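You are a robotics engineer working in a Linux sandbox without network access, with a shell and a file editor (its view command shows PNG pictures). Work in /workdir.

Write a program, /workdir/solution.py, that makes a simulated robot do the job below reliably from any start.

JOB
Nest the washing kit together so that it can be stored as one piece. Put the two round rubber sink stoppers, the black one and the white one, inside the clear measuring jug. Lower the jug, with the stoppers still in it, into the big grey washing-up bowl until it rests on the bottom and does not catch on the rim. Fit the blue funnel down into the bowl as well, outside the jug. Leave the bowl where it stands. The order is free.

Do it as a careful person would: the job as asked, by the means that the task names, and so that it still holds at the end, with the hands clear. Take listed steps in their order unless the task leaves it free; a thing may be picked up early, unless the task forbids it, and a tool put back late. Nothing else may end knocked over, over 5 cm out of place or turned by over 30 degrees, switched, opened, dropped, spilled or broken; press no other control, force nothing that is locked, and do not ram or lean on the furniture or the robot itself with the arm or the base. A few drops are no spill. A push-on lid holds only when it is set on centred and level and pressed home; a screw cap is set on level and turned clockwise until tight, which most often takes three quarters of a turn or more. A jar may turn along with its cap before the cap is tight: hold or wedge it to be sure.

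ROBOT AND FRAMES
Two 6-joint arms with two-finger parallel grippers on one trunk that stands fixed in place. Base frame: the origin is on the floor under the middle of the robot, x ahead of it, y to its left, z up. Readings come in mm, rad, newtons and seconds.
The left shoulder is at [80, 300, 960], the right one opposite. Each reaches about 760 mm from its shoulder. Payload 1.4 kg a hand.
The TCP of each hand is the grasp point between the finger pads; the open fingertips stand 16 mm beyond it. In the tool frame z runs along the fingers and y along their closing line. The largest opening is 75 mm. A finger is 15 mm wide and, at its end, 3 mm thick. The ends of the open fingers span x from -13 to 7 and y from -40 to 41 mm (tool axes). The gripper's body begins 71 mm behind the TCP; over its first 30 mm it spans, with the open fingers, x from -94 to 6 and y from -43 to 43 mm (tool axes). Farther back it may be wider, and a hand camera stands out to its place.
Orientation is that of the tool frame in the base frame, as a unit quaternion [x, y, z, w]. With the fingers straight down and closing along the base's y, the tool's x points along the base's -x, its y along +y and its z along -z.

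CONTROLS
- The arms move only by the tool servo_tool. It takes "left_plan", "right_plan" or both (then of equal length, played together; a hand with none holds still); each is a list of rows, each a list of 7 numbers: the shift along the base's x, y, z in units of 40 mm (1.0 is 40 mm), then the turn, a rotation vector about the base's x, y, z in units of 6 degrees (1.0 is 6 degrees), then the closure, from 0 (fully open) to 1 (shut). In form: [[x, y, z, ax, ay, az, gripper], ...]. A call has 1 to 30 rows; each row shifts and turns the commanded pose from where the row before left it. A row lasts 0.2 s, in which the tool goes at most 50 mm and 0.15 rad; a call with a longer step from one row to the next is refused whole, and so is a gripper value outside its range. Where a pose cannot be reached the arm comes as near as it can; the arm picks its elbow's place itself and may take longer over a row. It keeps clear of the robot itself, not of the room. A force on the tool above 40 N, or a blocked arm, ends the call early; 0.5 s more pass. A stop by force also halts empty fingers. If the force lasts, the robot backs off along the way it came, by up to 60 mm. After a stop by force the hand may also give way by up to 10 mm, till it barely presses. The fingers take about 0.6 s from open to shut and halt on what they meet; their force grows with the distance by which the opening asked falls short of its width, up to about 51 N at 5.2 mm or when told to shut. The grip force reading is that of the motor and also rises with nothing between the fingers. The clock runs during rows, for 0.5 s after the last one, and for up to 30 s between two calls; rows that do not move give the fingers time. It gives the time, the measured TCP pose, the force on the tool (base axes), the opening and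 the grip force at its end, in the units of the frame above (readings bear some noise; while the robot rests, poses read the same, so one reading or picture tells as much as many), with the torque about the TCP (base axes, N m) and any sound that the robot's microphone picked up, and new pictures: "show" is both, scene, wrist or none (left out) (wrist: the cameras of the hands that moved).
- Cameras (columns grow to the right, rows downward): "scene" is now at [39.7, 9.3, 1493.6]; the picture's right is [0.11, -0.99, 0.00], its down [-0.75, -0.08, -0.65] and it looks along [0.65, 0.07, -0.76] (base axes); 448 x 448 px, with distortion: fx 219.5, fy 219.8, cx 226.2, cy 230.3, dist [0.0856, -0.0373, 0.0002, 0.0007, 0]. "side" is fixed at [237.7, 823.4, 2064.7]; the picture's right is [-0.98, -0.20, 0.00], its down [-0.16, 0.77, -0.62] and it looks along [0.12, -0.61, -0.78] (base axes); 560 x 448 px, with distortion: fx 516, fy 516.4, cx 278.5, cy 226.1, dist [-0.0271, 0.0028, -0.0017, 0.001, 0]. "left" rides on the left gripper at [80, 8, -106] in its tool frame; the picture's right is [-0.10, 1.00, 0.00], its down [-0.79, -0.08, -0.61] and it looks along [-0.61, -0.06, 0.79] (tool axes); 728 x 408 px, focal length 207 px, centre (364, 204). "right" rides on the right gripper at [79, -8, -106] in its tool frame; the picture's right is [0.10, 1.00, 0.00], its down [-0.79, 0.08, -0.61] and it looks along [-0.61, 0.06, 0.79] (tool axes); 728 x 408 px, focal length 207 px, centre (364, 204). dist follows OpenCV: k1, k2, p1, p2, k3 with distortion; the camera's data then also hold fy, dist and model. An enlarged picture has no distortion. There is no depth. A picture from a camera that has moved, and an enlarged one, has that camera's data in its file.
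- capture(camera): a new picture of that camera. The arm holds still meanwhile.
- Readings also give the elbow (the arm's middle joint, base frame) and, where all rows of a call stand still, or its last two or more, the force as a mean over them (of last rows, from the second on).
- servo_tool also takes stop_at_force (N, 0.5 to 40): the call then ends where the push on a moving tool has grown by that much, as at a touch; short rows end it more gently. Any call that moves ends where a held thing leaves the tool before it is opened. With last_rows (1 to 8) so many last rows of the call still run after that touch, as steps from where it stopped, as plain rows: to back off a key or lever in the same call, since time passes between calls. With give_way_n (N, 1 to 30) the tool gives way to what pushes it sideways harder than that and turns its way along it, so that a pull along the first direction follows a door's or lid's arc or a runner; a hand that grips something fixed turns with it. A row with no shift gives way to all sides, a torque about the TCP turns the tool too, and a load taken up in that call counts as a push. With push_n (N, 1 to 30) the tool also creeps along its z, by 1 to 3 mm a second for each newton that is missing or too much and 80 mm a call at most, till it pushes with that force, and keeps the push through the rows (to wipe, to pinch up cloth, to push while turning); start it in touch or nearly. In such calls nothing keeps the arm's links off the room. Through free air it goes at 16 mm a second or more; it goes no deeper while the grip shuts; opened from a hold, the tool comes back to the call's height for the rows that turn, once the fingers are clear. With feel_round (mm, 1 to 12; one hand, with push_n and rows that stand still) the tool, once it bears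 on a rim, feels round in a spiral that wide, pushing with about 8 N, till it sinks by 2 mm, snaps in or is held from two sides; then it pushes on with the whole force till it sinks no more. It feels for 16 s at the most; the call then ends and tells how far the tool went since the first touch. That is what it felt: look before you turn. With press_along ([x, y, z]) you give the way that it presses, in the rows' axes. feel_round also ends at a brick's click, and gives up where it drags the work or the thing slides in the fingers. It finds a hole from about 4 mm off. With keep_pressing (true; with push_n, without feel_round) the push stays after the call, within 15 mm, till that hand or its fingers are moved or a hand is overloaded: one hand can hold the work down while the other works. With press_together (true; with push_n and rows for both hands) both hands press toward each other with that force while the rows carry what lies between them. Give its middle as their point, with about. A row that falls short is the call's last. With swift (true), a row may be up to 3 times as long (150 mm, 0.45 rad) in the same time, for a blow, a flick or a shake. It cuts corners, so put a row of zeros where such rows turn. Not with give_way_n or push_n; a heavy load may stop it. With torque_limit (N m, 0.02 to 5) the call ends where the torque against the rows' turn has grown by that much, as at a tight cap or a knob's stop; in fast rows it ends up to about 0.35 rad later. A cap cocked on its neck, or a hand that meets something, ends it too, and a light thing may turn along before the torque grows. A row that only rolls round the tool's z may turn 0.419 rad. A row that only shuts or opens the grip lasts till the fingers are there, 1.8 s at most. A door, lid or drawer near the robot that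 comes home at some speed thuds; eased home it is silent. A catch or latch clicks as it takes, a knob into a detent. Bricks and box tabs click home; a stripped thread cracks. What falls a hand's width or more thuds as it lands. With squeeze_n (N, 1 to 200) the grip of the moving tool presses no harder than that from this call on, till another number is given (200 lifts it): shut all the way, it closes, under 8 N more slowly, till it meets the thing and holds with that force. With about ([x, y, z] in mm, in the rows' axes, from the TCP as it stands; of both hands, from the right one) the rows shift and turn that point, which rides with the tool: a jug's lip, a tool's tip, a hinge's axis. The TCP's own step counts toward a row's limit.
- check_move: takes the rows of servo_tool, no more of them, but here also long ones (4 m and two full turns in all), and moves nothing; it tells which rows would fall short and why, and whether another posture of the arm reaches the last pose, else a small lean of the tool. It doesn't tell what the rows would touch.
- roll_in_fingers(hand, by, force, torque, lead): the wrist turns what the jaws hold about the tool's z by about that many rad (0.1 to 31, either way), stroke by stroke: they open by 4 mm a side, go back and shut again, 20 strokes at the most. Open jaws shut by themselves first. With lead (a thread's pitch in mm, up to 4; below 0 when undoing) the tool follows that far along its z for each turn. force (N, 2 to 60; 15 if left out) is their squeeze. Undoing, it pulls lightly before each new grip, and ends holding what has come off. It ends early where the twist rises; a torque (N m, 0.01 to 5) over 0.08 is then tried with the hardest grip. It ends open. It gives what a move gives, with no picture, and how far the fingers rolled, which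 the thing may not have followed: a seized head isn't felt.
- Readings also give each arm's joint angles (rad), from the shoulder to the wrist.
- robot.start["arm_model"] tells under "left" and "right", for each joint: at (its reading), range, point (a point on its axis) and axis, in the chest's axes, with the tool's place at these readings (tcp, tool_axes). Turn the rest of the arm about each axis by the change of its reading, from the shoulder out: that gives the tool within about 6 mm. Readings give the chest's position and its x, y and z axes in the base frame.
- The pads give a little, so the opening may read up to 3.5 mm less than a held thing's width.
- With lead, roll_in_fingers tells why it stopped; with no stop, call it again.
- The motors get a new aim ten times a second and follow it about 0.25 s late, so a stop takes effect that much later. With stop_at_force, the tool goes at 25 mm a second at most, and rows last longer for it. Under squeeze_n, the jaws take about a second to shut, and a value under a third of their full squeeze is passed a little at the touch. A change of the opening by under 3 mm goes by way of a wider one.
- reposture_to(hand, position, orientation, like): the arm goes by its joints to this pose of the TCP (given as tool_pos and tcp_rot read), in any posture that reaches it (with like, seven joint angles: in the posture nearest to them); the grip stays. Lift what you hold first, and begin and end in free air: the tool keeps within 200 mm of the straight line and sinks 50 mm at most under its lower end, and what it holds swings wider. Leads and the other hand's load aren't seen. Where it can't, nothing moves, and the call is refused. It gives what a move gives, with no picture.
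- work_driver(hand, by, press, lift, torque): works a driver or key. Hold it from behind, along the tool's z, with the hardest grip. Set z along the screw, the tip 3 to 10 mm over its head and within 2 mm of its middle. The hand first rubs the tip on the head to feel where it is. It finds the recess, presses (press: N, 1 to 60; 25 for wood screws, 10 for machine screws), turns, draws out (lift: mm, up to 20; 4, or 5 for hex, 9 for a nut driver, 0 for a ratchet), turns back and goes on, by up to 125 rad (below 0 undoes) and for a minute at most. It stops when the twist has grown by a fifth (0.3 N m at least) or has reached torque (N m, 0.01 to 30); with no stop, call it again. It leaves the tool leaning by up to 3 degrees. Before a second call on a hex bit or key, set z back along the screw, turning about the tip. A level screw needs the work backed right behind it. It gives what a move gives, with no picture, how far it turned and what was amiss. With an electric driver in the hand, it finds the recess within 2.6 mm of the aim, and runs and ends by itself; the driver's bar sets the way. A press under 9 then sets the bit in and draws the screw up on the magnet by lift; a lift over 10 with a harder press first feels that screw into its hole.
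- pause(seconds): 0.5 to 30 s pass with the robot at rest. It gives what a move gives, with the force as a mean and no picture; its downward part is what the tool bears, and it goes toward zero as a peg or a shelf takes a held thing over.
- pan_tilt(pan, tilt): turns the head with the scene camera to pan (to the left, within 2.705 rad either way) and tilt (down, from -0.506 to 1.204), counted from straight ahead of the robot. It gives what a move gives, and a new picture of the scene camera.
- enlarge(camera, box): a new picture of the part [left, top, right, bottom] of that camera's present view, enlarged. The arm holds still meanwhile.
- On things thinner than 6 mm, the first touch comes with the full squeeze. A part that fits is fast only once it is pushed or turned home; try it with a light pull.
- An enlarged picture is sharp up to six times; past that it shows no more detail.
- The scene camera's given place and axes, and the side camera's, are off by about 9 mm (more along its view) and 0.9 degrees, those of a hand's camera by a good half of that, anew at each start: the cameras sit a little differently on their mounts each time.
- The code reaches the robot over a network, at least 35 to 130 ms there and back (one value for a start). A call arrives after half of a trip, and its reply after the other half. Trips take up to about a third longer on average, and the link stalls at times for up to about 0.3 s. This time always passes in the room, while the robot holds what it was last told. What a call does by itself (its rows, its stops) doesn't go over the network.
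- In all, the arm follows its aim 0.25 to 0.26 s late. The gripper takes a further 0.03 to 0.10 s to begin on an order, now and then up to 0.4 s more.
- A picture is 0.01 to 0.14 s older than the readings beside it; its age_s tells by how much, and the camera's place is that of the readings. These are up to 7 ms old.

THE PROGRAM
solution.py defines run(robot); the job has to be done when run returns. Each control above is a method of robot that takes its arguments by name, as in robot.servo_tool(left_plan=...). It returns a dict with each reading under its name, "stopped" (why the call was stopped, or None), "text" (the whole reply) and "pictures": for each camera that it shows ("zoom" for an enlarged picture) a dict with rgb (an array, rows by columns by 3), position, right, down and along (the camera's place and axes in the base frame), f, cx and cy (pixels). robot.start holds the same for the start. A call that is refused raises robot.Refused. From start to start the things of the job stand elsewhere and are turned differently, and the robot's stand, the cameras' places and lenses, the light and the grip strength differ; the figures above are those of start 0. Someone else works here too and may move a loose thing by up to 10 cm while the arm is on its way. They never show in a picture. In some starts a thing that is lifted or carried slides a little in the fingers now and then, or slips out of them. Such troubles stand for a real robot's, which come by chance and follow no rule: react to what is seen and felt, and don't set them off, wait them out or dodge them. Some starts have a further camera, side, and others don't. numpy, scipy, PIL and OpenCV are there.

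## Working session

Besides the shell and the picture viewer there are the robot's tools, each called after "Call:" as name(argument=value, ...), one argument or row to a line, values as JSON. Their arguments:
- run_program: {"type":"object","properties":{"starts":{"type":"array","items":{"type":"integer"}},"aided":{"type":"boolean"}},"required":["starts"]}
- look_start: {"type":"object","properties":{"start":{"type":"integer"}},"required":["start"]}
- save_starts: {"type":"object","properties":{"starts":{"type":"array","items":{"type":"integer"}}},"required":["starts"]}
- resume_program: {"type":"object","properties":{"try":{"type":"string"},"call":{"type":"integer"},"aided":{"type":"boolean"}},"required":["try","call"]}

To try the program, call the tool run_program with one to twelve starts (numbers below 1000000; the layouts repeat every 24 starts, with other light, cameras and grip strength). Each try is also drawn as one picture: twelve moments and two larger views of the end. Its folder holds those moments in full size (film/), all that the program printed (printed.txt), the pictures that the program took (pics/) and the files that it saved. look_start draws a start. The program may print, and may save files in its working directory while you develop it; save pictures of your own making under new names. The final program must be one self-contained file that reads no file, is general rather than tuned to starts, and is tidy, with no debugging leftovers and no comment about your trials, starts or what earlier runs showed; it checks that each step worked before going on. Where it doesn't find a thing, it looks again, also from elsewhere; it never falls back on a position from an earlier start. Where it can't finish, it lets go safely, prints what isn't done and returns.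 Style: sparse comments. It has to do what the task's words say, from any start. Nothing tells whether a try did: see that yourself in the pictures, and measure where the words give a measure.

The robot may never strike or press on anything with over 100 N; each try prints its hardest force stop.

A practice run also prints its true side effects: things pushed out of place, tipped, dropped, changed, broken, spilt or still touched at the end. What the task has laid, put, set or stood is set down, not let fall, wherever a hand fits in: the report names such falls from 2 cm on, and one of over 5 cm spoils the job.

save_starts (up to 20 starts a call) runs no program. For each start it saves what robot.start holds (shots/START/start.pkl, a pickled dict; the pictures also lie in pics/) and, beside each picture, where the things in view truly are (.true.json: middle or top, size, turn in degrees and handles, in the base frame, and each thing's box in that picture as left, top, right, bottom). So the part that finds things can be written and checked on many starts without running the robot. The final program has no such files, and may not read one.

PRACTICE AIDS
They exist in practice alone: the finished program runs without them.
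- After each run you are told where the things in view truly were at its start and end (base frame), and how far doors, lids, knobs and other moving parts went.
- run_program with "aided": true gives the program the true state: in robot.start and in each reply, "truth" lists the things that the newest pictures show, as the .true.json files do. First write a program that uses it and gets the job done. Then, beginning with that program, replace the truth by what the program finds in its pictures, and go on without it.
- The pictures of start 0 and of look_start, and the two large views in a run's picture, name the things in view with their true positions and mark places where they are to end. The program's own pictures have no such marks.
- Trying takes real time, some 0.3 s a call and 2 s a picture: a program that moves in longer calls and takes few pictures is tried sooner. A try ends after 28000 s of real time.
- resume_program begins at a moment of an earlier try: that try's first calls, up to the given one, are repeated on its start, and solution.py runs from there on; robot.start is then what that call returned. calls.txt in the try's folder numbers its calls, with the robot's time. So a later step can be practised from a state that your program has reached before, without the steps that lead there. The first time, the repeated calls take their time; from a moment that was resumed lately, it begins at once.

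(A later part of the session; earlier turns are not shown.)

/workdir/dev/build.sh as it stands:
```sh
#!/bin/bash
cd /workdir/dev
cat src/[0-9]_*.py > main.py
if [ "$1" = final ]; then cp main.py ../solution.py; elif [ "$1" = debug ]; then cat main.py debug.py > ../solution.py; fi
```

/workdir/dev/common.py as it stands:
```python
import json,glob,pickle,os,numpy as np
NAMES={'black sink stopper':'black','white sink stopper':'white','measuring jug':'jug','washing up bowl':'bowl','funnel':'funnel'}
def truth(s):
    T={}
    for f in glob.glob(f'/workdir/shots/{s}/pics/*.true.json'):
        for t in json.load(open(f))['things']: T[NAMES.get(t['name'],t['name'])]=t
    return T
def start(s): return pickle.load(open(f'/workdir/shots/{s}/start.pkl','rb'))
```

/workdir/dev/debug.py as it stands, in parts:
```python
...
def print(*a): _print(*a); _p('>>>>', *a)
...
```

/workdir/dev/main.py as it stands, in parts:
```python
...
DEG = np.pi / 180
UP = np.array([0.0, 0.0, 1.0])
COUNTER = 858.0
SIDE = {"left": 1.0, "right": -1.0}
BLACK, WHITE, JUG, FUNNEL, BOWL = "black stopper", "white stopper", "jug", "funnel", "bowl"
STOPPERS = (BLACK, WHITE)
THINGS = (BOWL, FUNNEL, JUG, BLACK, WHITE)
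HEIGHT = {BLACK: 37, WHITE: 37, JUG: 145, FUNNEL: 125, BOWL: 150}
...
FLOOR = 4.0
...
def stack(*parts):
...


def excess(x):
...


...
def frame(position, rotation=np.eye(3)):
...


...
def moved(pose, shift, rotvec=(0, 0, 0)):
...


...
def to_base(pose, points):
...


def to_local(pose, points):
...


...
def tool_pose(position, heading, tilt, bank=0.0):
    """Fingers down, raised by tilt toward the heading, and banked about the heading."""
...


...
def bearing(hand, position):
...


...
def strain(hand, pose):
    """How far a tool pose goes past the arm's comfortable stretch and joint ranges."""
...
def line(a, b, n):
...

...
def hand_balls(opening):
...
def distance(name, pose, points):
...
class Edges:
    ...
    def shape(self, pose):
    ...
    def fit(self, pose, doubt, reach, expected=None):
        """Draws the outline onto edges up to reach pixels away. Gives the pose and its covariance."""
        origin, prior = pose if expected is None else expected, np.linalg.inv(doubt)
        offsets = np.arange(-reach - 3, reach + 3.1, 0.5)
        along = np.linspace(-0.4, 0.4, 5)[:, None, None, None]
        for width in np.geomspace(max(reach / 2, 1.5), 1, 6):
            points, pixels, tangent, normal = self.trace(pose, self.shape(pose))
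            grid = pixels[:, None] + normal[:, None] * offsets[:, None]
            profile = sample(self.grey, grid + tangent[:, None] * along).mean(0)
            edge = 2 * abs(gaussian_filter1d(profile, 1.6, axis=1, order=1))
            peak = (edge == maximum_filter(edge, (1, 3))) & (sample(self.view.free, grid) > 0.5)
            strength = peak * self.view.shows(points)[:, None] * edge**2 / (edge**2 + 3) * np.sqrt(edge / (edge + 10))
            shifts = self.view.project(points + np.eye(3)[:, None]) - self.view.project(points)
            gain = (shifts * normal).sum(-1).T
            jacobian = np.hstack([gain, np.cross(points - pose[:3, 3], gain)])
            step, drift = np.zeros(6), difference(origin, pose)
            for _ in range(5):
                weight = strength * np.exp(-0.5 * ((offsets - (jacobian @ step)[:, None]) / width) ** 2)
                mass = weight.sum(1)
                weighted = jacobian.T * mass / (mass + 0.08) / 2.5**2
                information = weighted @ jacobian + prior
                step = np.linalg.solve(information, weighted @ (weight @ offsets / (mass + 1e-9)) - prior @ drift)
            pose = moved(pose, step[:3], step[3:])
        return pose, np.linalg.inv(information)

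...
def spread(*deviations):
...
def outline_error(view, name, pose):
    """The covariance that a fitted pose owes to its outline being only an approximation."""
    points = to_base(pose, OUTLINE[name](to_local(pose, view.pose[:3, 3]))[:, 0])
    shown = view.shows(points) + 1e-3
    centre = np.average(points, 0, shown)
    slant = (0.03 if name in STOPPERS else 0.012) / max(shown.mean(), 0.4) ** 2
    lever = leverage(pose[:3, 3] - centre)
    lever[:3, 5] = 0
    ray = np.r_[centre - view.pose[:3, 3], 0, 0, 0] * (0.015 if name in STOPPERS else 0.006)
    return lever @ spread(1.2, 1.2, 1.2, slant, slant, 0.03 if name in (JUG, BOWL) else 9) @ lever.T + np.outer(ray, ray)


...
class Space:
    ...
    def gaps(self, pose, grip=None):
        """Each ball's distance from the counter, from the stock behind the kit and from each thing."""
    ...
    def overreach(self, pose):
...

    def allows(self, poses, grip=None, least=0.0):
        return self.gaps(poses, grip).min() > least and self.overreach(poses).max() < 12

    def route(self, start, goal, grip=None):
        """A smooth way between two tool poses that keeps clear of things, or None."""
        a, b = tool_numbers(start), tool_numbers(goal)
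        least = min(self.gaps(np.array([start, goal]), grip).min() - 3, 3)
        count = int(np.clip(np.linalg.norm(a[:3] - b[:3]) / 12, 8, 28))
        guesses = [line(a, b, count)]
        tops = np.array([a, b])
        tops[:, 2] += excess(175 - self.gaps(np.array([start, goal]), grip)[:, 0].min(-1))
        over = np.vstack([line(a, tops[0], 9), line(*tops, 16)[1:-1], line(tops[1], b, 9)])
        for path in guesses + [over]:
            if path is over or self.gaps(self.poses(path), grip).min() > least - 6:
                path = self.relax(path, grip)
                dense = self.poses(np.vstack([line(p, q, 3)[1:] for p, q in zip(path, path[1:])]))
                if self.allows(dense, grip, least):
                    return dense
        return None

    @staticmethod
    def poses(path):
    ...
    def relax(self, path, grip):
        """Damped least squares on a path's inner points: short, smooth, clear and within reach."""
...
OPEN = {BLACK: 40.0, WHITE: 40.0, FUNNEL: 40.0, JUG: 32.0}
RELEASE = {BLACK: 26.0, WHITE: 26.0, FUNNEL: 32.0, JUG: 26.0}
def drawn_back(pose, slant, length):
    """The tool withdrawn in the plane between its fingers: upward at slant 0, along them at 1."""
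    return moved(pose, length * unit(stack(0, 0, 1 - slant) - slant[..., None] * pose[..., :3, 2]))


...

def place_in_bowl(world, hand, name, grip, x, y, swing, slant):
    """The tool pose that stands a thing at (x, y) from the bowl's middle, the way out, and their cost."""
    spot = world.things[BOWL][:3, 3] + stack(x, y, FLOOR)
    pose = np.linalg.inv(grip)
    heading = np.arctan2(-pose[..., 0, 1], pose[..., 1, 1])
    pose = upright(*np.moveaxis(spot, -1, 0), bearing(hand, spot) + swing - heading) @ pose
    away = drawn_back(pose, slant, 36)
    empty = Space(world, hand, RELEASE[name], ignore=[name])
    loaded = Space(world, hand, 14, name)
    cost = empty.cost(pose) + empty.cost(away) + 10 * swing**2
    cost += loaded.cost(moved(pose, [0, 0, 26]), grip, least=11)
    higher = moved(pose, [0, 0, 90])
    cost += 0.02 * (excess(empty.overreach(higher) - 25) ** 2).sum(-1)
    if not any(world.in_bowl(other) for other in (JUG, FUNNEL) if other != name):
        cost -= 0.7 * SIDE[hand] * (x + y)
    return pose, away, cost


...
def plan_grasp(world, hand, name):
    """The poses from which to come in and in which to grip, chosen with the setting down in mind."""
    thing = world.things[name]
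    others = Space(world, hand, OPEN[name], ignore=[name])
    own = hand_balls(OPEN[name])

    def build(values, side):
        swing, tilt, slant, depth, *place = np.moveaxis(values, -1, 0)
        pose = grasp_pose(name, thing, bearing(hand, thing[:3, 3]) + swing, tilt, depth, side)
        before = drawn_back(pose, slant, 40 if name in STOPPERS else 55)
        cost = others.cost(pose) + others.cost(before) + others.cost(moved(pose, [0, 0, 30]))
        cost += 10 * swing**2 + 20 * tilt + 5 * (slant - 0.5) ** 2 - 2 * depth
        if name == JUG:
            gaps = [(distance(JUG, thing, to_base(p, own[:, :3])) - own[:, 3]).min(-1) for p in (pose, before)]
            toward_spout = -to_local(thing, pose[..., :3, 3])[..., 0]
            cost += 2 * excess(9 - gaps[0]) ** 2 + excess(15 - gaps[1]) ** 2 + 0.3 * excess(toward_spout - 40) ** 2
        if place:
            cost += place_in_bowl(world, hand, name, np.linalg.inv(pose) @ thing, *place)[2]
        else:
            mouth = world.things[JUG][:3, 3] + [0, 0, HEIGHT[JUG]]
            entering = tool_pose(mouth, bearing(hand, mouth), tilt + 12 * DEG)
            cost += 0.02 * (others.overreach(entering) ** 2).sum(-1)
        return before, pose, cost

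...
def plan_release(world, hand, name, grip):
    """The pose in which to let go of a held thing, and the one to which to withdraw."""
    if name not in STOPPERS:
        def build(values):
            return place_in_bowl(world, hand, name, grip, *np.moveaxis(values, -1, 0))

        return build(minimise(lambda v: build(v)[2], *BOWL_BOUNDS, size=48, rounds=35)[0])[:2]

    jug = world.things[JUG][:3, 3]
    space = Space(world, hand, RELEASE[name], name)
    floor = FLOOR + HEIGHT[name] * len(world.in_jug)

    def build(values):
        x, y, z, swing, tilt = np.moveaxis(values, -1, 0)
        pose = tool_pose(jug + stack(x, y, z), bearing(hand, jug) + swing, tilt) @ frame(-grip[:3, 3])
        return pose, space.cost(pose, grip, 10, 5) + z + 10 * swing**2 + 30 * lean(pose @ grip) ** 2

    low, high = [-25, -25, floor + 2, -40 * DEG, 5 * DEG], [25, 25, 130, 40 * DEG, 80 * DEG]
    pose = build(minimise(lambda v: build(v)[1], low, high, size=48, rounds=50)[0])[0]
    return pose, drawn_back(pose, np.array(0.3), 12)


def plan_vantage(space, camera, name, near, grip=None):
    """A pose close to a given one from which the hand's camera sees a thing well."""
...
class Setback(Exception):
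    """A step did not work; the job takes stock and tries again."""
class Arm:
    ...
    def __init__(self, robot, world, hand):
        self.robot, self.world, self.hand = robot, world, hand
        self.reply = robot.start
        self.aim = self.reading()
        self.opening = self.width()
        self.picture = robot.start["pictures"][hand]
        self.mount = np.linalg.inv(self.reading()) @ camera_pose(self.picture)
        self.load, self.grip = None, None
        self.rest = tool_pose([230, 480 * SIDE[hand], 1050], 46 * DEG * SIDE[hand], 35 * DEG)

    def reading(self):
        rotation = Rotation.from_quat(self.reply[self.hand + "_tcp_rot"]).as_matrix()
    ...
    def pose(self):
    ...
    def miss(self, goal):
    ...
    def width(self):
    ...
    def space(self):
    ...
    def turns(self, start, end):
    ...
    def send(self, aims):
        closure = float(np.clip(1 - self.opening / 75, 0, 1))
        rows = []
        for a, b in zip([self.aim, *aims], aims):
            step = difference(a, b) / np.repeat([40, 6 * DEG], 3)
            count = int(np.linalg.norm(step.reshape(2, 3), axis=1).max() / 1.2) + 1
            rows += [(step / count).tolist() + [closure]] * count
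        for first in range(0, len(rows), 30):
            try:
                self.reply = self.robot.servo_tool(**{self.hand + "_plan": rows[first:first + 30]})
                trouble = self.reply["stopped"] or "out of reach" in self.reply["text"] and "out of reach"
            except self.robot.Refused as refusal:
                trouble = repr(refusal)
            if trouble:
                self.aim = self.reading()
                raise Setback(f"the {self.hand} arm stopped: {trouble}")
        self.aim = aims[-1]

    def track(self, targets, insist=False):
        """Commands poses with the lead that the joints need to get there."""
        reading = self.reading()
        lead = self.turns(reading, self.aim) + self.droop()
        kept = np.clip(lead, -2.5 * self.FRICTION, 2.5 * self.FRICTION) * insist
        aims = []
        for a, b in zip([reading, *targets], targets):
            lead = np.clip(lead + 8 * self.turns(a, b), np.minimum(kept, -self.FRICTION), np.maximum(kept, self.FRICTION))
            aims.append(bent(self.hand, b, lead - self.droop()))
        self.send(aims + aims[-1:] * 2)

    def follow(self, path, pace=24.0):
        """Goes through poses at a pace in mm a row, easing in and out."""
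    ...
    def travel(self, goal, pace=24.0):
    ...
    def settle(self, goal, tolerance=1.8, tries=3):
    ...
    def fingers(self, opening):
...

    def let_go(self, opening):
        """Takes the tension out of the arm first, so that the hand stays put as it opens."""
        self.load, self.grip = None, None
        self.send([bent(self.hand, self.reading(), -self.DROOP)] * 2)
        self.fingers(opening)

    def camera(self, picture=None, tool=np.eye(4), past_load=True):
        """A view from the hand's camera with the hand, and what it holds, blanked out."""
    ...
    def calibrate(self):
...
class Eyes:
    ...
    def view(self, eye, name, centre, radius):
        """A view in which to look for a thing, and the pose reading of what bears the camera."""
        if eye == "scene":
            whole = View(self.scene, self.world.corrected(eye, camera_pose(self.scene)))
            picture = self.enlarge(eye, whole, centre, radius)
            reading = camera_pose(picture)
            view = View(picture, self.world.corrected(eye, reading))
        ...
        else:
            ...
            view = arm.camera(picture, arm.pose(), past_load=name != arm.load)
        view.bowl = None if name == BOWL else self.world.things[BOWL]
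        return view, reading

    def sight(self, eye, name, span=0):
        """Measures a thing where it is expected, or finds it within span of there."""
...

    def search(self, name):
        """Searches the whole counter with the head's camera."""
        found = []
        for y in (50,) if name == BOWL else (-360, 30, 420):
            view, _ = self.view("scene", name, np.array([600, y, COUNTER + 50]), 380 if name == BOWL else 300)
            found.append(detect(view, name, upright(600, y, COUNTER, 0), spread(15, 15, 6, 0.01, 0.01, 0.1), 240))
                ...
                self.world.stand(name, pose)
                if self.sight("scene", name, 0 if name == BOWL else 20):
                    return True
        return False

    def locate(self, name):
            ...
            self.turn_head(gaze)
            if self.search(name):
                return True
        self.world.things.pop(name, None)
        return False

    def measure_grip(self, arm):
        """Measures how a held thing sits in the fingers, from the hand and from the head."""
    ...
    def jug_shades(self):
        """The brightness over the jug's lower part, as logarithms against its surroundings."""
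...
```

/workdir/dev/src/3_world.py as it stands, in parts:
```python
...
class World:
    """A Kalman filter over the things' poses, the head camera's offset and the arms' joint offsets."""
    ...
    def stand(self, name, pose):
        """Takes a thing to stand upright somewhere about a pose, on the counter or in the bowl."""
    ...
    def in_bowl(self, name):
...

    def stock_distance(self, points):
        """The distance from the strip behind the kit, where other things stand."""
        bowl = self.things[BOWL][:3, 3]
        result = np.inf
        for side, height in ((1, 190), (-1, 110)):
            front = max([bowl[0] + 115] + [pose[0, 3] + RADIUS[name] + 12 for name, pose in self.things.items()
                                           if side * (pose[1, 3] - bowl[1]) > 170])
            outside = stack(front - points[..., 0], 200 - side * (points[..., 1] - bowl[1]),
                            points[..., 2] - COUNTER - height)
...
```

```bash
cd /workdir/dev && cp -r src src_v2 && python tp.py 0 7 8 16 19 53 > tp_before.txt & cd /workdir/dev && python - <<'E'
from main import *
np.set_printoptions(precision=0,suppress=True,linewidth=220)
for x,y,z,t in [(300,400,1100,15),(300,450,1100,10),(260,450,1120,10),(280,420,1130,15),(300,420,1150,20)]:
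    p=tool_pose([x,y,z],-10*DEG,t*DEG); print(x,y,z,t,strain('left',p),to_base(p,np.array([[80,8,-106.]])))
E
wait; cat tp_before.txt; grep -h "sight scene" /workdir/runs/012_start43/trace.txt | head -3; python - <<'E'
import sys; sys.path.insert(0,'/workdir/dev')
from common import truth
import numpy as np
for k in ('bowl','jug','funnel','black','white'):
    c=np.array([truth(s)[k]['centre'] for s in list(range(20))+list(range(24,44))+list(range(48,68)) if k in truth(s)]); print(k,c.min(0),c.max(0))
E
```

```text
300 400 1100 15 [ 0.  0.  0. 37.  0.  0.] [[ 198.  426. 1182.]]
300 450 1100 10 [ 0.  0.  0. 58.  0.  0.] [[ 206.  475. 1190.]]
260 450 1120 10 [ 0.  0.  0. 76.  0.  0.] [[ 166.  475. 1210.]]
280 420 1130 15 [ 0.  0.  0. 69.  0.  0.] [[ 178.  446. 1212.]]
300 420 1150 20 [ 0.  0.  0. 75.  0.  0.] [[ 192.  447. 1222.]]
start 0 {'black stopper': (434, -195, -34), 'white stopper': (439, -343, -167), 'jug': (550, -250, -89), 'funnel': (464, 373, -36), 'bowl': (550, 50, -89)}
  black  [ 431. -194.  892.  -11.   36.] gap 19 own 4 or 0 rel [ 560. -249.  944.    5.   31.] [ 9.  1. 51.] lean 5 gap 5/11 or 0 path gap 11 or 0 lean 6 t 0.3 0.4 1.1
  white  [ 437. -342.  893.  -23.   20.] gap 19 own 4 or 0 rel [ 543. -251.  945.    6.   21.] [-4. -0. 52.] lean 1 gap 5/15 or 0 path gap 15 or 0 lean 9 t 0.3 0.4 0.9
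  funnel [465. 374. 958.  11.  39.] gap 85 own 7 or 0 rel [598. 118. 962. -15.  39.] [48. 68.  4.] lean 0 gap 24/17 or 0 path gap 17 or 0 lean 9 t 0.6 0.9 1.4
  jug    [ 509. -209.  978.   49.   43.] gap 53 own 6 or 0 rel [481.  72. 982.  24.  43.] [-49. -32.   4.] lean 0 gap 21/23 or 0 path gap 22 or 0 lean 8 t 1.9 2.1 2.7
start 7 {'black stopper': (574, -137, 174), 'white stopper': (518, -283, -105), 'jug': (695, -225, -97), 'funnel': (606, 448, 26), 'bowl': (650, 100, -89)}
  black  [ 572. -139.  892.   42.   52.] gap 20 own 5 or 0 rel [ 709. -224.  973.    6.   54.] [17.  2. 82.] lean 3 gap 5/7 or 0 path gap 7 or 6 lean 7 t 0.3 0.4 0.7
  white  [ 515. -283.  892.    2.   42.] gap 19 own 4 or 0 rel [ 706. -224.  976.    7.   54.] [20.  2. 86.] lean 12 gap 5/6 or 0 path gap 6 or 6 lean 16 t 0.2 0.3 0.5
  funnel [606. 449. 958.  -3.  67.] gap 48 own 6 or 0 rel [680. 121. 962. -35.  67.] [30. 21.  4.] lean 0 gap 17/16 or 0 path gap 16 or 0 lean 1 t 0.4 0.7 1.1
  jug    [ 667. -275.  987.  -34.   56.] gap 81 own 7 or 0 rel [591.  -1. 991.  -4.  56.] [-59. -43.   4.] lean 0 gap 15/13 or 0 path gap 13 or 0 lean 11 t 1.9 2.1 2.8
start 8 {'black stopper': (586, -260, 160), 'white stopper': (591, -462, 85), 'jug': (700, -300, -89), 'funnel': (701, 292, -53), 'bowl': (700, 0, -89)}
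  black  [ 583. -260.  892.   -1.   42.] gap 19 own 4 or 0 rel [ 711. -300.  977.    1.   54.] [20.  0. 86.] lean 12 gap 5/6 or 0 path gap 6 or 6 lean 16 t 0.3 0.4 0.5
  white  [ 588. -461.  892.  -17.   42.] gap 19 own 4 or 0 rel [ 711. -300.  976.    0.   54.] [21.  0. 86.] lean 12 gap 5/6 or 0 path gap 6 or 6 lean 16 t 0.2 0.3 0.5
  funnel [701. 292. 958.  -1.  75.] gap 27 own 6 or 0 rel [745.  66. 962. -14.  75.] [45. 66.  4.] lean 0 gap 15/19 or 0 path gap 19 or 1 lean 7 t 0.4 0.7 0.9
  jug    [ 679. -354.  981.  -25.   54.] gap 102 own 6 or 0 rel [638. -92. 985. -11.  54.] [-55. -35.   4.] lean 0 gap 14/17 or 0 path gap 17 or 0 lean 11 t 1.9 2.2 2.9
start 16 {'black stopper': (509, -196, -82), 'white stopper': (589, -398, 99), 'jug': (690, -199, -89), 'funnel': (653, 457, -4), 'bowl': (650, 100, -89)}
  black  [ 506. -197.  892.   13.   42.] gap 19 own 4 or 0 rel [ 701. -197.  976.    9.   54.] [20.  3. 85.] lean 12 gap 5/6 or 0 path gap 6 or 6 lean 16 t 0.3 0.4 0.5
  white  [ 586. -397.  892.  -10.   42.] gap 19 own 4 or 0 rel [ 701. -197.  976.    9.   54.] [20.  3. 86.] lean 12 gap 5/6 or 0 path gap 6 or 6 lean 16 t 0.2 0.3 0.5
  funnel [653. 458. 958.  37.  57.] gap 74 own 7 or 0 rel [701. 171. 962. -10.  57.] [51. 71.  4.] lean 0 gap 19/14 or 0 path gap 14 or 0 lean 9 t 0.5 0.9 1.5
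  jug    [ 671. -253.  981.  -24.   56.] gap 76 own 6 or 0 rel [591.   2. 985.  -6.  56.] [-57. -40.   4.] lean 0 gap 12/15 or 0 path gap 15 or 0 lean 11 t 1.9 2.1 2.6
start 19 {'black stopper': (534, -284, 31), 'white stopper': (520, -435, 159), 'jug': (650, -300, -89), 'funnel': (556, 314, -119), 'bowl': (624, 27, -1)}
  black  [ 531. -284.  892.   -7.   36.] gap 19 own 4 or 0 rel [ 661. -300.  959.    0.   42.] [18.  0. 67.] lean 6 gap 5/6 or 0 path gap 6 or 7 lean 12 t 0.3 0.4 0.8
  white  [ 517. -434.  893.  -16.   31.] gap 19 own 4 or 0 rel [ 660. -300.  960.    0.   41.] [18.  0. 68.] lean 10 gap 5/6 or 0 path gap 6 or 7 lean 16 t 0.2 0.4 0.6
  funnel [557. 315. 958.   0.  61.] gap 62 own 6 or 0 rel [693.  74. 962. -13.  61.] [69. 47.  4.] lean 0 gap 26/17 or 0 path gap 17 or 0 lean 7 t 0.5 0.7 1.1
  jug    [ 628. -353.  978.  -26.   42.] gap 78 own 6 or 0 rel [548. -44. 982.  -7.  42.] [-72. -14.   4.] lean 0 gap 20/20 or 0 path gap 20 or 0 lean 12 t 2.0 2.3 2.8
start 53 {'black stopper': (579, -215, 6), 'white stopper': (560, -314, -27), 'jug': (732, -275, 112), 'funnel': (627, 401, 137), 'bowl': (700, 50, -89)}
  black  [ 576. -215.  892.    9.   50.] gap 20 own 5 or 0 rel [ 737. -276.  988.    2.   62.] [15.  0. 98.] lean 12 gap 5/12 or 0 path gap 12 or 6 lean 14 t 0.3 0.4 0.8
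  white  [ 557. -314.  892.   -2.   50.] gap 20 own 5 or 0 rel [ 737. -276.  988.    2.   62.] [15.  1. 98.] lean 12 gap 5/12 or 0 path gap 12 or 6 lean 15 t 0.2 0.3 0.6
  funnel [627. 401. 958.  -7.  74.] gap 29 own 6 or 0 rel [751. 121. 962.  -9.  74.] [51. 71.  4.] lean 0 gap 21/14 or 0 path gap 14 or 0 lean 4 t 0.5 0.7 1.2
  jug    [ 712. -330.  990.  -25.   62.] gap 83 own 7 or 0 rel [638. -55. 994. -15.  62.] [-51. -49.   4.] lean 0 gap 11/21 or 0 path gap 21 or 0 lean 10 t 2.2 2.6 3.5
[  7  12.4] #1 sight scene bowl 0 True q 0.83 vis 1.00 inn [-0.8 -0.1 22.5  0.  -0.3  0. ] err [-13.6   4.6   0.1] eye [-0.   6.8 10.2 -0.8  0.  -0. ]
[ 11  12.4] #5 sight scene funnel 20 True q 0.93 vis 1.00 inn [-1.  -0.9  1.4 -0.2  0.3  0.1] err [-14.9   6.2   0. ] eye [ 0.   7.3 10.9 -0.7  0.  -0. ]
[ 15  12.4] #9 sight scene jug 20 True q 0.77 vis 1.00 inn [  1.9  -0.9   5.   -0.4   0.8 -14.8] err [-10.    4.3   0. ] eye [ 0.   8.9 13.3 -0.6 -0.1  0.1]
bowl [550.   0. 933.] [700. 150. 933.]
jug [ 540. -379.  930.] [ 727. -124.  930.]
funnel [449. 284. 920.] [707. 457. 920.]
black [ 409. -284.  876.] [ 586. -111.  876.]
white [ 429. -462.  876.] [ 630. -283.  876.]
```

```bash
cd /workdir/dev && python - <<'E'
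import re
def sub(f,a,b):
    s=open(f).read(); assert s.count(a)==1,(f,a,s.count(a)); open(f,'w').write(s.replace(a,b))

f='src/3_world.py'
sub(f,'''        """The distance from the strip behind the kit, where other things stand."""
        bowl = self.things[BOWL][:3, 3]
        result = np.inf
        for side, height in ((1, 190), (-1, 110)):
''','''        """The distance from the strip behind the kit, where other things stand."""
        result = np.full(points.shape[:-1], 1000.0)
        if BOWL not in self.things:
            return result
        bowl = self.things[BOWL][:3, 3]
        for side, height in ((1, 190), (-1, 110)):
''')
sub(f,'''    def stock_distance(''','''    def over_jug(self, name):
        if name not in self.things or JUG not in self.things:
            return False
        return np.hypot(*to_local(self.things[JUG], self.things[name][:3, 3])[:2]) < 40

    def stow(self, name):
        """Takes a stopper to lie in the jug, and to go where the jug goes."""
        self.in_jug.add(name)
        self.things.pop(name, None)

    def stock_distance(''')

f='src/4_planning.py'
sub(f,'''        least = min(self.gaps(np.array([start, goal]), grip).min() - 3, 3)
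        count = int(np.clip(np.linalg.norm(a[:3] - b[:3]) / 12, 8, 28))
        guesses = [line(a, b, count)]
        tops = np.array([a, b])
        tops[:, 2] += excess(175 - self.gaps(np.array([start, goal]), grip)[:, 0].min(-1))
        over = np.vstack([line(a, tops[0], 9), line(*tops, 16)[1:-1], line(tops[1], b, 9)])
        for path in guesses + [over]:
            if path is over or self.gaps(self.poses(path), grip).min() > least - 6:
                path = self.relax(path, grip)
                dense = self.poses(np.vstack([line(p, q, 3)[1:] for p, q in zip(path, path[1:])]))
                if self.allows(dense, grip, least):
                    return dense
        return None
''','''        ends = self.gaps(np.array([start, goal]), grip)
        least = min(ends.min() - 3, 3)
        straight = line(a, b, int(np.clip(np.linalg.norm(a[:3] - b[:3]) / 12, 8, 28)))
        tops = np.array([a, b])
        tops[:, 2] += excess(175 - ends[:, 0].min(-1))
        over = np.vstack([line(a, tops[0], 9), line(*tops, 16)[1:-1], line(tops[1], b, 9)])
        ways = []
        for path in (straight, over):
            if path is over or self.gaps(self.poses(path), grip).min() > least - 6:
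                path = self.relax(path, grip)
                ways.append(self.poses(np.vstack([line(p, q, 3)[1:] for p, q in zip(path, path[1:])])))
                if self.allows(ways[-1], grip, least):
                    return ways[-1]
        return next((way for way in ways if self.allows(way, grip, least - 4)), None)
''')
sub(f,'def allows(self, poses, grip=None, least=0.0):','def allows(self, poses, grip, least):')
sub(f,'''def place_in_bowl(''','''def jug_gap(pose, opening):
    """The room between the jug and a hand whose pose is given in the jug's frame."""
    balls = hand_balls(opening)
    return (distance(JUG, np.eye(4), to_base(pose, balls[:, :3])) - balls[:, 3]).min(-1)


def place_in_bowl(''')
sub(f,'''    away = drawn_back(pose, slant, 36)
''','''    away = drawn_back(pose, slant, 44)
''')
sub(f,'''    higher = moved(pose, [0, 0, 90])
    cost += 0.02 * (excess(empty.overreach(higher) - 25) ** 2).sum(-1)
''','''    cost += 0.02 * (excess(empty.overreach(moved(pose, 90 * UP)) - 25) ** 2).sum(-1)
    if name == JUG:
        cost += excess(10 - jug_gap(np.linalg.solve(pose @ grip, away), RELEASE[name])) ** 2
''')
sub(f,'''            gaps = [(distance(JUG, thing, to_base(p, own[:, :3])) - own[:, 3]).min(-1) for p in (pose, before)]
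''','''            gaps = [jug_gap(np.linalg.inv(thing) @ p, OPEN[name]) for p in (pose, before)]
''')
sub(f,'''    own = hand_balls(OPEN[name])
''','')
sub(f,'moved(pose, [0, 0, 26])','moved(pose, 26 * UP)')
sub(f,'moved(pose, [0, 0, 30])','moved(pose, 30 * UP)')

f='src/5_arm.py'
sub(f,'''46 * DEG * SIDE[hand], 35 * DEG)
''','''46 * DEG * SIDE[hand], 35 * DEG)
        self.lookout = tool_pose([380, 320 * SIDE[hand], 1130], 0, 30 * DEG)
''')
sub(f,'''        aims = []
        for a, b in zip([reading, *targets], targets):
            lead = np.clip(lead + 8 * self.turns(a, b), np.minimum(kept, -self.FRICTION), np.maximum(kept, self.FRICTION))
''','''        low, high = np.minimum(kept, -self.FRICTION), np.maximum(kept, self.FRICTION)
        aims = []
        for a, b in zip([reading, *targets], targets):
            lead = np.clip(lead + 8 * self.turns(a, b), low, high)
''')
sub(f,'''                trouble = self.reply["stopped"] or "out of reach" in self.reply["text"] and "out of reach"
''','''                trouble = "out of reach" if "out of reach" in self.reply["text"] else self.reply["stopped"]
''')

f='src/2_vision.py'
sub(f,'''    return lever @ spread(1.2, 1.2, 1.2, slant, slant, 0.03 if name in (JUG, BOWL) else 9) @ lever.T + np.outer(ray, ray)
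''','''    spin = 0.03 if name in (JUG, BOWL) else 9
    return lever @ spread(1.2, 1.2, 1.2, slant, slant, spin) @ lever.T + np.outer(ray, ray)
''')
s=open(f).read()
s=s.replace('jacobian = np.hstack([gain,','gain = np.hstack([gain,').replace('(jacobian @ step)','(gain @ step)').replace('jacobian.T * mass','gain.T * mass').replace('weighted @ jacobian','weighted @ gain')
open(f,'w').write(s)

f='src/6_eyes.py'
sub(f,'else self.world.things[BOWL]','else self.world.things.get(BOWL)')
sub(f,'''    def search(self, name):
        """Searches the whole counter with the head's camera."""
''','''    def search(self, eye, name):
        """Searches as much of the counter as a camera sees."""
''')
sub(f,'view, _ = self.view("scene", name, np.array([600','view, _ = self.view(eye, name, np.array([600')
sub(f,'''                if self.sight("scene", name, 0 if name == BOWL else 20):
                    return True
        return False
''','''                if self.sight(eye, name, 0 if name == BOWL else 20):
                    return True
        self.world.things.pop(name, None)
        return False
''')
sub(f,'''            if self.search(name):
                return True
        self.world.things.pop(name, None)
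''','''            if self.search("scene", name):
                return True
''')
E
cat > src/7_job.py <<'E'


# The job

HELD_WIDTH = {BLACK: (6, 22), WHITE: (6, 22), FUNNEL: (7, 22), JUG: (0.8, 14)}
TARGET = {BLACK: JUG, WHITE: JUG, FUNNEL: BOWL, JUG: BOWL}


def attempt(step, *arguments):
    try:
        step(*arguments)
    except Setback as setback:
        print(f"Setback: {setback}.")
        return False
    return True


class Job:
    def __init__(self, robot):
        self.world = World()
        self.arms = {hand: Arm(robot, self.world, hand) for hand in SIDE}
        self.eyes = Eyes(robot, self.world, self.arms)

    def remaining(self):
        return [name for name in TARGET
                if not (name in self.world.in_jug if name in STOPPERS else self.world.in_bowl(name))]

    def clear_view(self):
        for arm in self.arms.values():
            start = arm.reading()
            back = moved(start, [-excess(start[0, 3] - 260), 0, 0])
            attempt(arm.follow, [back, moved(back, UP * excess(1000 - start[2, 3])), arm.rest])
            arm.calibrate()

    def survey(self):
        """Finds all that is not in the jug, with the head and, failing that, with the hands."""
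        missing = [name for name in THINGS if name not in self.world.in_jug and not self.eyes.locate(name)]
        for arm in self.arms.values():
            if missing and attempt(arm.travel, arm.lookout):
                missing = [name for name in missing if not self.eyes.search(arm.hand, name)]
                self.retreat(arm)

    def inspect(self, arm, name, near):
        arm.travel(plan_vantage(arm.space(), arm.camera(), name, near, arm.grip))
        if not any(self.eyes.sight(eye, name, span) for eye, span in ((arm.hand, 0), ("scene", 0), (arm.hand, 120))):
            raise Setback(f"the {name} is no longer where it was")

    def pick(self, arm, name):
        world = self.world
        arm.opening = OPEN[name]
        top = world.things[name][:3, 3] + (HEIGHT[name] + 50) * UP
        self.inspect(arm, name, tool_pose(top, bearing(arm.hand, top), 45 * DEG))
        before, grasp = plan_grasp(world, arm.hand, name)
        planned = world.things[name][:3, 3]
        arm.travel(before)
        for _ in range(4):
            seen = self.eyes.sight(arm.hand, name) or self.eyes.sight("scene", name)
            shift = world.things[name][:3, 3] - planned
            if not seen or np.linalg.norm(shift) > 15:
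                raise Setback(f"the {name} is no longer where it was")
            goal = moved(grasp, shift)
            if arm.miss(goal) < 3:
                break
            if arm.miss(goal) > 10:
                arm.follow([goal], 12)
            arm.settle(goal)
        arm.fingers(0)
        low, high = HELD_WIDTH[name]
        if not low < arm.width() < high:
            raise Setback(f"the fingers missed the {name}")
        arm.take(name)
        arm.follow([moved(arm.pose(), 30 * UP)], 10)

    def check_hold(self, arm):
        """Measures the grip anew. The jug's wall may be too thin to show in the opening."""
        name = arm.load
        seen = self.eyes.measure_grip(arm)
        pinched = name == JUG and seen and np.linalg.inv(arm.grip)[2, 3] < HEIGHT[JUG]
        if arm.width() < HELD_WIDTH[name][0] and not pinched:
            self.world.stand(name, arm.pose() @ arm.grip)
            arm.load, arm.grip = None, None
            raise Setback(f"the {name} has left the fingers")

    def bring(self, arm):
        """Carries the load to where its target is in view. Gives the poses to let go in and to withdraw to."""
        target = TARGET[arm.load]
        self.check_hold(arm)
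        release, _ = plan_release(self.world, arm.hand, arm.load, arm.grip)
        rise = self.world.things[target][2, 3] + HEIGHT[target] + 30 - (release @ arm.grip)[2, 3]
        self.inspect(arm, target, moved(release, rise * UP))
        self.check_hold(arm)
        return plan_release(self.world, arm.hand, arm.load, arm.grip)

    def put_in_jug(self, arm):
        world, name = self.world, arm.load
        release, away = self.bring(arm)
        arm.travel(release, 14)
        arm.settle(release, 3, 2)
        self.check_hold(arm)
        seen = self.eyes.sight(arm.hand, JUG) or self.eyes.sight("scene", JUG)
        height = world.things[name][2, 3] - world.things[JUG][2, 3]
        if not seen or not world.over_jug(name) or height > HEIGHT[JUG] - 10:
            raise Setback(f"the {name} is not down in the jug")
        arm.let_go(RELEASE[name])
        del world.things[name]
        arm.follow([away], 12)

    def put_in_bowl(self, arm):
        release, away = self.bring(arm)
        self.set_down(arm, release, COUNTER + FLOOR)
        arm.follow([moved(arm.pose(), away[:3, 3] - release[:3, 3])], 10)

    def set_down(self, arm, pose, level):
        name = arm.load
        arm.travel(moved(pose, 26 * UP), 16)
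        self.check_hold(arm)
        arm.lower(level)
        where = arm.pose() @ arm.grip
        if where[2, 3] > level + 20:
            raise Setback(f"the {name} does not go all the way down")
        arm.let_go(RELEASE[name])
        self.world.stand(name, where)

    def retreat(self, arm):
        """Puts back what the hand still holds, and takes the hand out of the way."""
        if arm.load:
            attempt(self.set_down, arm, arm.origin @ np.linalg.inv(arm.grip), arm.origin[2, 3])
        if arm.load:
            attempt(arm.lower, COUNTER)
        if not arm.opening:
            attempt(arm.let_go, OPEN[JUG])
        for _ in range(3):
            if attempt(arm.travel, arm.rest):
                return
            attempt(arm.follow, [drawn_back(arm.pose(), 0.3, 35)], 12)

    def nest(self, name):
        """Takes a thing to its target, and tells whether it was let go there."""
        things = self.world.things
        arm = self.arms["left" if things[name][1, 3] + things[TARGET[name]][1, 3] / 2 > 0 else "right"]
        put, done = self.put_in_jug if name in STOPPERS else self.put_in_bowl, False
        attempt(self.pick, arm, name)
        for _ in range(3):
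            if arm.load:
                done = attempt(put, arm)
        self.retreat(arm)
        return done

    def nest_stopper(self, name):
        """The stopper is in if the jug now shows its shade, or if it was let go there and lies nowhere else."""
        world, eyes = self.world, self.eyes
        shades = eyes.jug_shades()
        released = self.nest(name)
        if eyes.locate(JUG) and np.percentile((eyes.jug_shades() - shades) * (1 if name == WHITE else -1), 94) > 0.14:
            world.stow(name)
        self.survey()
        if world.over_jug(name) or released and name not in world.things:
            world.stow(name)

    def work(self):
        self.clear_view()
        self.survey()
        tries = dict.fromkeys(TARGET, 4)
        while ready := [name for name in self.remaining()
                        if tries[name] and {name, TARGET[name], BOWL} <= self.world.things.keys()]:
            name = ready[0]
            tries[name] -= 1
            if name in STOPPERS:
                self.nest_stopper(name)
            else:
                self.nest(name)
                self.survey()


def run(robot):
    job = Job(robot)
    try:
        job.work()
    except (robot.Refused, np.linalg.LinAlgError) as error:
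        print(f"Giving up: {error}")
        for arm in job.arms.values():
            job.retreat(arm)
    for name in job.remaining():
        print(f"Not done: the {name} is not in the {TARGET[name]}.")
    if not job.remaining():
        print("The washing kit is nested.")
E
python - <<'E'
def sub(f,a,b):
    s=open(f).read(); assert s.count(a)==1,(f,a,s.count(a)); open(f,'w').write(s.replace(a,b))
f='/workdir/dev/src/5_arm.py'
sub(f,'''        self.load, self.grip = None, None
        self.rest''','''        self.load, self.grip, self.origin = None, None, None
        self.rest''')
sub(f,'''    def let_go(self''','''    def take(self, name):
        self.load, self.origin = name, self.world.things[name]
        self.grip = np.linalg.inv(self.pose()) @ self.origin

    def lower(self, level):
        """Lowers the load by short steps till it stands at a level or rests on something above that."""
        for _ in range(10):
            height = (self.pose() @ self.grip)[2, 3] - level + 4
            goal = moved(self.pose(), -min(height, 40) * UP)
            self.follow([goal], 8)
            if height < 40 or self.miss(goal) > 12:
                return

    def let_go(self''')
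f='/workdir/dev/src/4_planning.py'
sub(f,'slant[..., None] * pose','stack(slant) * pose')
sub(f,'np.array(0.3), 12','0.3, 12')
E
cd /workdir/dev && ./build.sh debug && python tp.py 0 7 8 16 19 53 | grep -v -e black -e white; python -c "
from main import *
print(strain('left',tool_pose([380,320,1130],0,30*DEG)))"; awk 'length>120' main.py
```

```text
  funnel [465. 374. 958.   8.  39.] gap 85 own 7 or 0 rel [598. 117. 962. -13.  39.] [48. 67.  4.] lean 0 gap 27/17 or 0 path gap 17 or 0 lean 9 t 0.7 1.0 1.7
  jug    [ 509. -209.  979.   49.   43.] gap 53 own 6 or 0 rel [481.  72. 983.  24.  43.] [-50. -32.   4.] lean 0 gap 21/23 or 0 path gap 22 or 0 lean 8 t 3.3 3.7 4.5
  funnel [606. 449. 960. -40.  73.] gap 35 own 6 or 0 rel [699. 157. 964. -16.  73.] [49. 57.  4.] lean 0 gap 21/16 or 0 path gap 16 or 0 lean 1 t 0.7 1.0 1.4
  jug    [ 667. -275.  985.  -34.   56.] gap 80 own 6 or 0 rel [591.   1. 989.  -6.  56.] [-58. -42.   4.] lean 0 gap 15/14 or 0 path gap 14 or 0 lean 11 t 3.7 4.2 4.9
  funnel [701. 292. 965.  -5.  77.] gap 28 own 7 or 0 rel [749.  69. 969. -12.  77.] [49. 69.  4.] lean 0 gap 15/16 or 0 path gap 16 or 0 lean 6 t 0.7 1.0 1.4
  jug    [ 679. -354.  981.  -25.   54.] gap 101 own 6 or 0 rel [638. -92. 985. -11.  54.] [-55. -35.   4.] lean 0 gap 14/18 or 0 path gap 18 or 0 lean 11 t 3.6 4.0 5.2
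  funnel [653. 458. 958.  32.  59.] gap 68 own 7 or 0 rel [702. 172. 962. -10.  59.] [52. 72.  4.] lean 0 gap 19/13 or 0 path gap 13 or 0 lean 8 t 0.7 1.1 1.6
  jug    [ 669. -252.  987.  -26.   57.] gap 77 own 7 or 0 rel [590.   2. 991.  -7.  57.] [-57. -40.   4.] lean 0 gap 15/15 or 0 path gap 15 or 0 lean 11 t 3.0 3.4 4.3
  funnel [557. 315. 958.   3.  61.] gap 63 own 6 or 0 rel [692.  74. 962. -14.  61.] [68. 47.  4.] lean 0 gap 24/17 or 0 path gap 17 or 0 lean 7 t 0.7 1.1 1.7
  jug    [ 625. -352.  979.  -30.   43.] gap 81 own 6 or 0 rel [548. -45. 983.  -9.  43.] [-72. -15.   4.] lean 0 gap 19/20 or 0 path gap 20 or 0 lean 11 t 2.3 2.6 3.4
  funnel [627. 401. 958.  -7.  74.] gap 31 own 6 or 0 rel [752. 122. 962.  -9.  74.] [52. 72.  4.] lean 0 gap 21/13 or 0 path gap 13 or 0 lean 5 t 0.5 0.7 1.3
  jug    [ 713. -330.  989.  -24.   62.] gap 83 own 7 or 0 rel [638. -52. 993. -14.  62.] [-51. -45.   4.] lean 0 gap 11/20 or 0 path gap 20 or 0 lean 10 t 2.3 2.6 3.2
[0. 0. 0. 0. 0. 0.]
```

```bash
cd /workdir/dev && python - <<'E'
def sub(f,a,b):
    s=open(f).read(); assert s.count(a)==1,(f,a,s.count(a)); open(f,'w').write(s.replace(a,b))
f='src/7_job.py'
s=open(f).read()
a=s.index('    def nest_stopper'); b=s.index('    def work')
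s=s[:a]+'''    def nest_stopper(self, name):
        """A stopper counts as in on two of three signs: let go there, its shade in the jug, nowhere else."""
        world, eyes = self.world, self.eyes
        before, sign = eyes.jug_shades(), 1 if name == WHITE else -1
        released = self.nest(name)
        shows = eyes.locate(JUG) and np.percentile(sign * (eyes.jug_shades() - before), 94) > 0.14
        if released and shows:
            world.stow(name)
        self.survey()
        if world.over_jug(name) or (released or shows) and name not in world.things:
            world.stow(name)

'''+s[b:]
open(f,'w').write(s)
E
cat > inject.py <<'E'

# ---- fault injection (development only) ----
_I = dict(locate=0, drop=set(), fail=0)
_loc = Eyes.locate
def _locate(s, name):
    if name in (WHITE, FUNNEL, JUG) and _I['locate'] < 3:
        _I['locate'] += 1; s.world.things.pop(name, None); print('INJECT head misses', name); return False
    return _loc(s, name)
Eyes.locate = _locate
_ins = Job.inspect
def _inspect(s, arm, name, near):
    if arm.load == WHITE and _I['fail'] < 3:
        _ins(s, arm, name, near); _I['fail'] += 1; raise Setback('INJECT failure')
    if arm.load and arm.load != WHITE and arm.load not in _I['drop']:
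        _I['drop'].add(arm.load); print('INJECT drop', arm.load)
        arm.follow([moved(arm.pose(), [-20, 0, 60])]); arm.fingers(30); arm.fingers(0)
    _ins(s, arm, name, near)
Job.inspect = _inspect
E
./build.sh debug; cat inject.py >> ../solution.py
```

```text
(no output)
```

Call:
run_program(
  starts=[43,0,8],
  aided=true,
)

```text
start 43: the program ran to its end; ended at 782 s after 557 calls; force stops 0; side effects: left stopper on the floor; jug was dropped, not set down; picture: runs/013_start43/film.png
truly, at the start (base frame, mm): black sink stopper middle [534.0, -284.0, 876.0], turned 32.0 degrees; measuring jug middle [650.0, -315.0, 930.0], turned -90.0 degrees; white sink stopper middle [520.0, -435.0, 876.0], turned 159.0 degrees; washing up bowl middle [624.0, 27.0, 933.0], turned -1.0 degrees; funnel middle [552.0, 306.0, 920.0], turned -119.0 degrees; order card middle [810.0, 220.0, 858.0], turned -97.0 degrees; left cupboard door middle [529.0, 267.0, 475.0], turned to 0.0 degrees (shut 0.0, open 95.0)
truly, at the end (base frame, mm): black sink stopper middle [541.0, 665.0, 18.0], turned 138.0 degrees; measuring jug middle [497.0, -324.0, 906.0], turned -113.0 degrees; white sink stopper middle [495.0, -321.0, 885.0], turned 37.0 degrees; washing up bowl middle [624.0, 27.0, 933.0], turned -1.0 degrees; funnel middle [677.0, 63.0, 924.0], turned -120.0 degrees
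truly, parts that move: left cupboard door turns from 0 (shut) to 95 (open) degrees: 0 at the start, 0 to 0 on the way, 0 at the end; top drawer slides from 0 (shut) to 440 (open) mm: 0 at the start, 0 to 0 on the way, 0 at the end; second drawer slides from 0 (shut) to 440 (open) mm: 0 at the start, 0 to 0 on the way, 0 at the end
INJECT head misses funnel
INJECT head misses jug
INJECT head misses white stopper
INJECT drop black stopper
Setback: the black stopper has left the fingers.
Setback: INJECT failure.
Setback: INJECT failure.
Setback: INJECT failure.
INJECT drop funnel
Setback: the funnel has left the fingers.
INJECT drop jug
Setback: the jug has left the fingers.
Setback: the jug is no longer where it was.
Setback: the jug is no longer where it was.
Setback: the jug is no longer where it was.
Not done: the black stopper is not in the jug.
Not done: the jug is not in the bowl.
cpu 338

start 0: the program ran to its end; ended at 490 s after 317 calls; force stops 0; side effects: jug was dropped, not set down; measuring jug was let fall 9 cm into its place; picture: runs/013_start0/film.png
truly, at the start (base frame, mm): black sink stopper middle [434.0, -195.0, 876.0], turned -34.0 degrees; measuring jug middle [550.0, -265.0, 930.0], turned -90.0 degrees; white sink stopper middle [439.0, -343.0, 876.0], turned -167.0 degrees; washing up bowl middle [550.0, 50.0, 933.0], turned -90.0 degrees; funnel middle [473.0, 368.0, 920.0], turned -36.0 degrees; order card middle [710.0, 270.0, 858.0], turned -97.0 degrees; left cupboard door middle [429.0, 317.0, 475.0], turned to 0.0 degrees (shut 0.0, open 95.0); brown wax tin's lid middle [720.0, -230.0, 878.0], turned -90.0 degrees; brown wax tin middle [720.0, -230.0, 869.0], turned -90.0 degrees; top drawer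 middle [597.0, -557.0, 705.0], slid to 0.0 (shut 0.0, open 440.0); rubber stamp middle [830.0, 320.0, 897.0], turned -73.0 degrees; left brown ankle boot middle [820.0, 450.0, 951.0], turned 0.0 degrees
truly, at the end (base frame, mm): black sink stopper middle [426.0, -277.0, 907.0], turned -114.0 degrees; measuring jug middle [383.0, -262.0, 906.0], turned -107.0 degrees; white sink stopper middle [420.0, -247.0, 883.0], turned -51.0 degrees; washing up bowl middle [550.0, 50.0, 933.0], turned -90.0 degrees; funnel middle [595.0, 107.0, 924.0], turned -42.0 degrees
truly, parts that move: left cupboard door turns from 0 (shut) to 95 (open) degrees: 0 at the start, 0 to 0 on the way, 0 at the end; top drawer slides from 0 (shut) to 440 (open) mm: 0 at the start, 0 to 0 on the way, 0 at the end; right cupboard door turns from 0 (shut) to 95 (open) degrees: 0 at the start, 0 to 0 on the way, 0 at the end; second drawer slides from 0 (shut) to 440 (open) mm: 0 at the start, 0 to 0 on the way, 0 at the end
INJECT head misses funnel
INJECT head misses jug
INJECT head misses white stopper
INJECT drop black stopper
Setback: the black stopper has left the fingers.
Setback: INJECT failure.
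Setback: INJECT failure.
Setback: INJECT failure.
INJECT drop funnel
Setback: the funnel has left the fingers.
Setback: the fingers missed the jug.
INJECT drop jug
Setback: the jug has left the fingers.
Setback: the jug is no longer where it was.
Setback: the jug is no longer where it was.
Not done: the jug is not in the bowl.
cpu 194

start 8: the program ran to its end; ended at 544 s after 336 calls; force stops 0; side effects: jug was dropped, not set down; picture: runs/013_start8/film.png
truly, at the start (base frame, mm): black sink stopper middle [586.0, -260.0, 876.0], turned 160.0 degrees; measuring jug middle [700.0, -315.0, 930.0], turned -90.0 degrees; white sink stopper middle [591.0, -462.0, 876.0], turned 85.0 degrees; washing up bowl middle [700.0, 0.0, 933.0], turned -90.0 degrees; funnel middle [707.0, 284.0, 920.0], turned -54.0 degrees
truly, at the end (base frame, mm): black sink stopper middle [605.0, -435.0, 882.0], turned 95.0 degrees; measuring jug middle [604.0, -448.0, 906.0], turned -26.0 degrees; white sink stopper middle [576.0, -480.0, 881.0], turned 122.0 degrees; washing up bowl middle [700.0, 0.0, 933.0], turned -90.0 degrees; funnel middle [748.0, 54.0, 924.0], turned -63.0 degrees
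truly, parts that move: top drawer slides from 0 (shut) to 440 (open) mm: 0 at the start, 0 to 0 on the way, 0 at the end; right cupboard door turns from 0 (shut) to 95 (open) degrees: 0 at the start, 0 to 0 on the way, 0 at the end; second drawer slides from 0 (shut) to 440 (open) mm: 0 at the start, 0 to 0 on the way, 0 at the end
INJECT head misses funnel
INJECT head misses jug
INJECT head misses white stopper
INJECT drop black stopper
Setback: the black stopper has left the fingers.
Setback: there is no clear way for the right hand.
INJECT drop funnel
Setback: the funnel has left the fingers.
INJECT drop jug
Setback: the jug has left the fingers.
Setback: the jug is no longer where it was.
Setback: the jug is no longer where it was.
Setback: the jug is no longer where it was.
Not done: the jug is not in the bowl.
cpu 236
```

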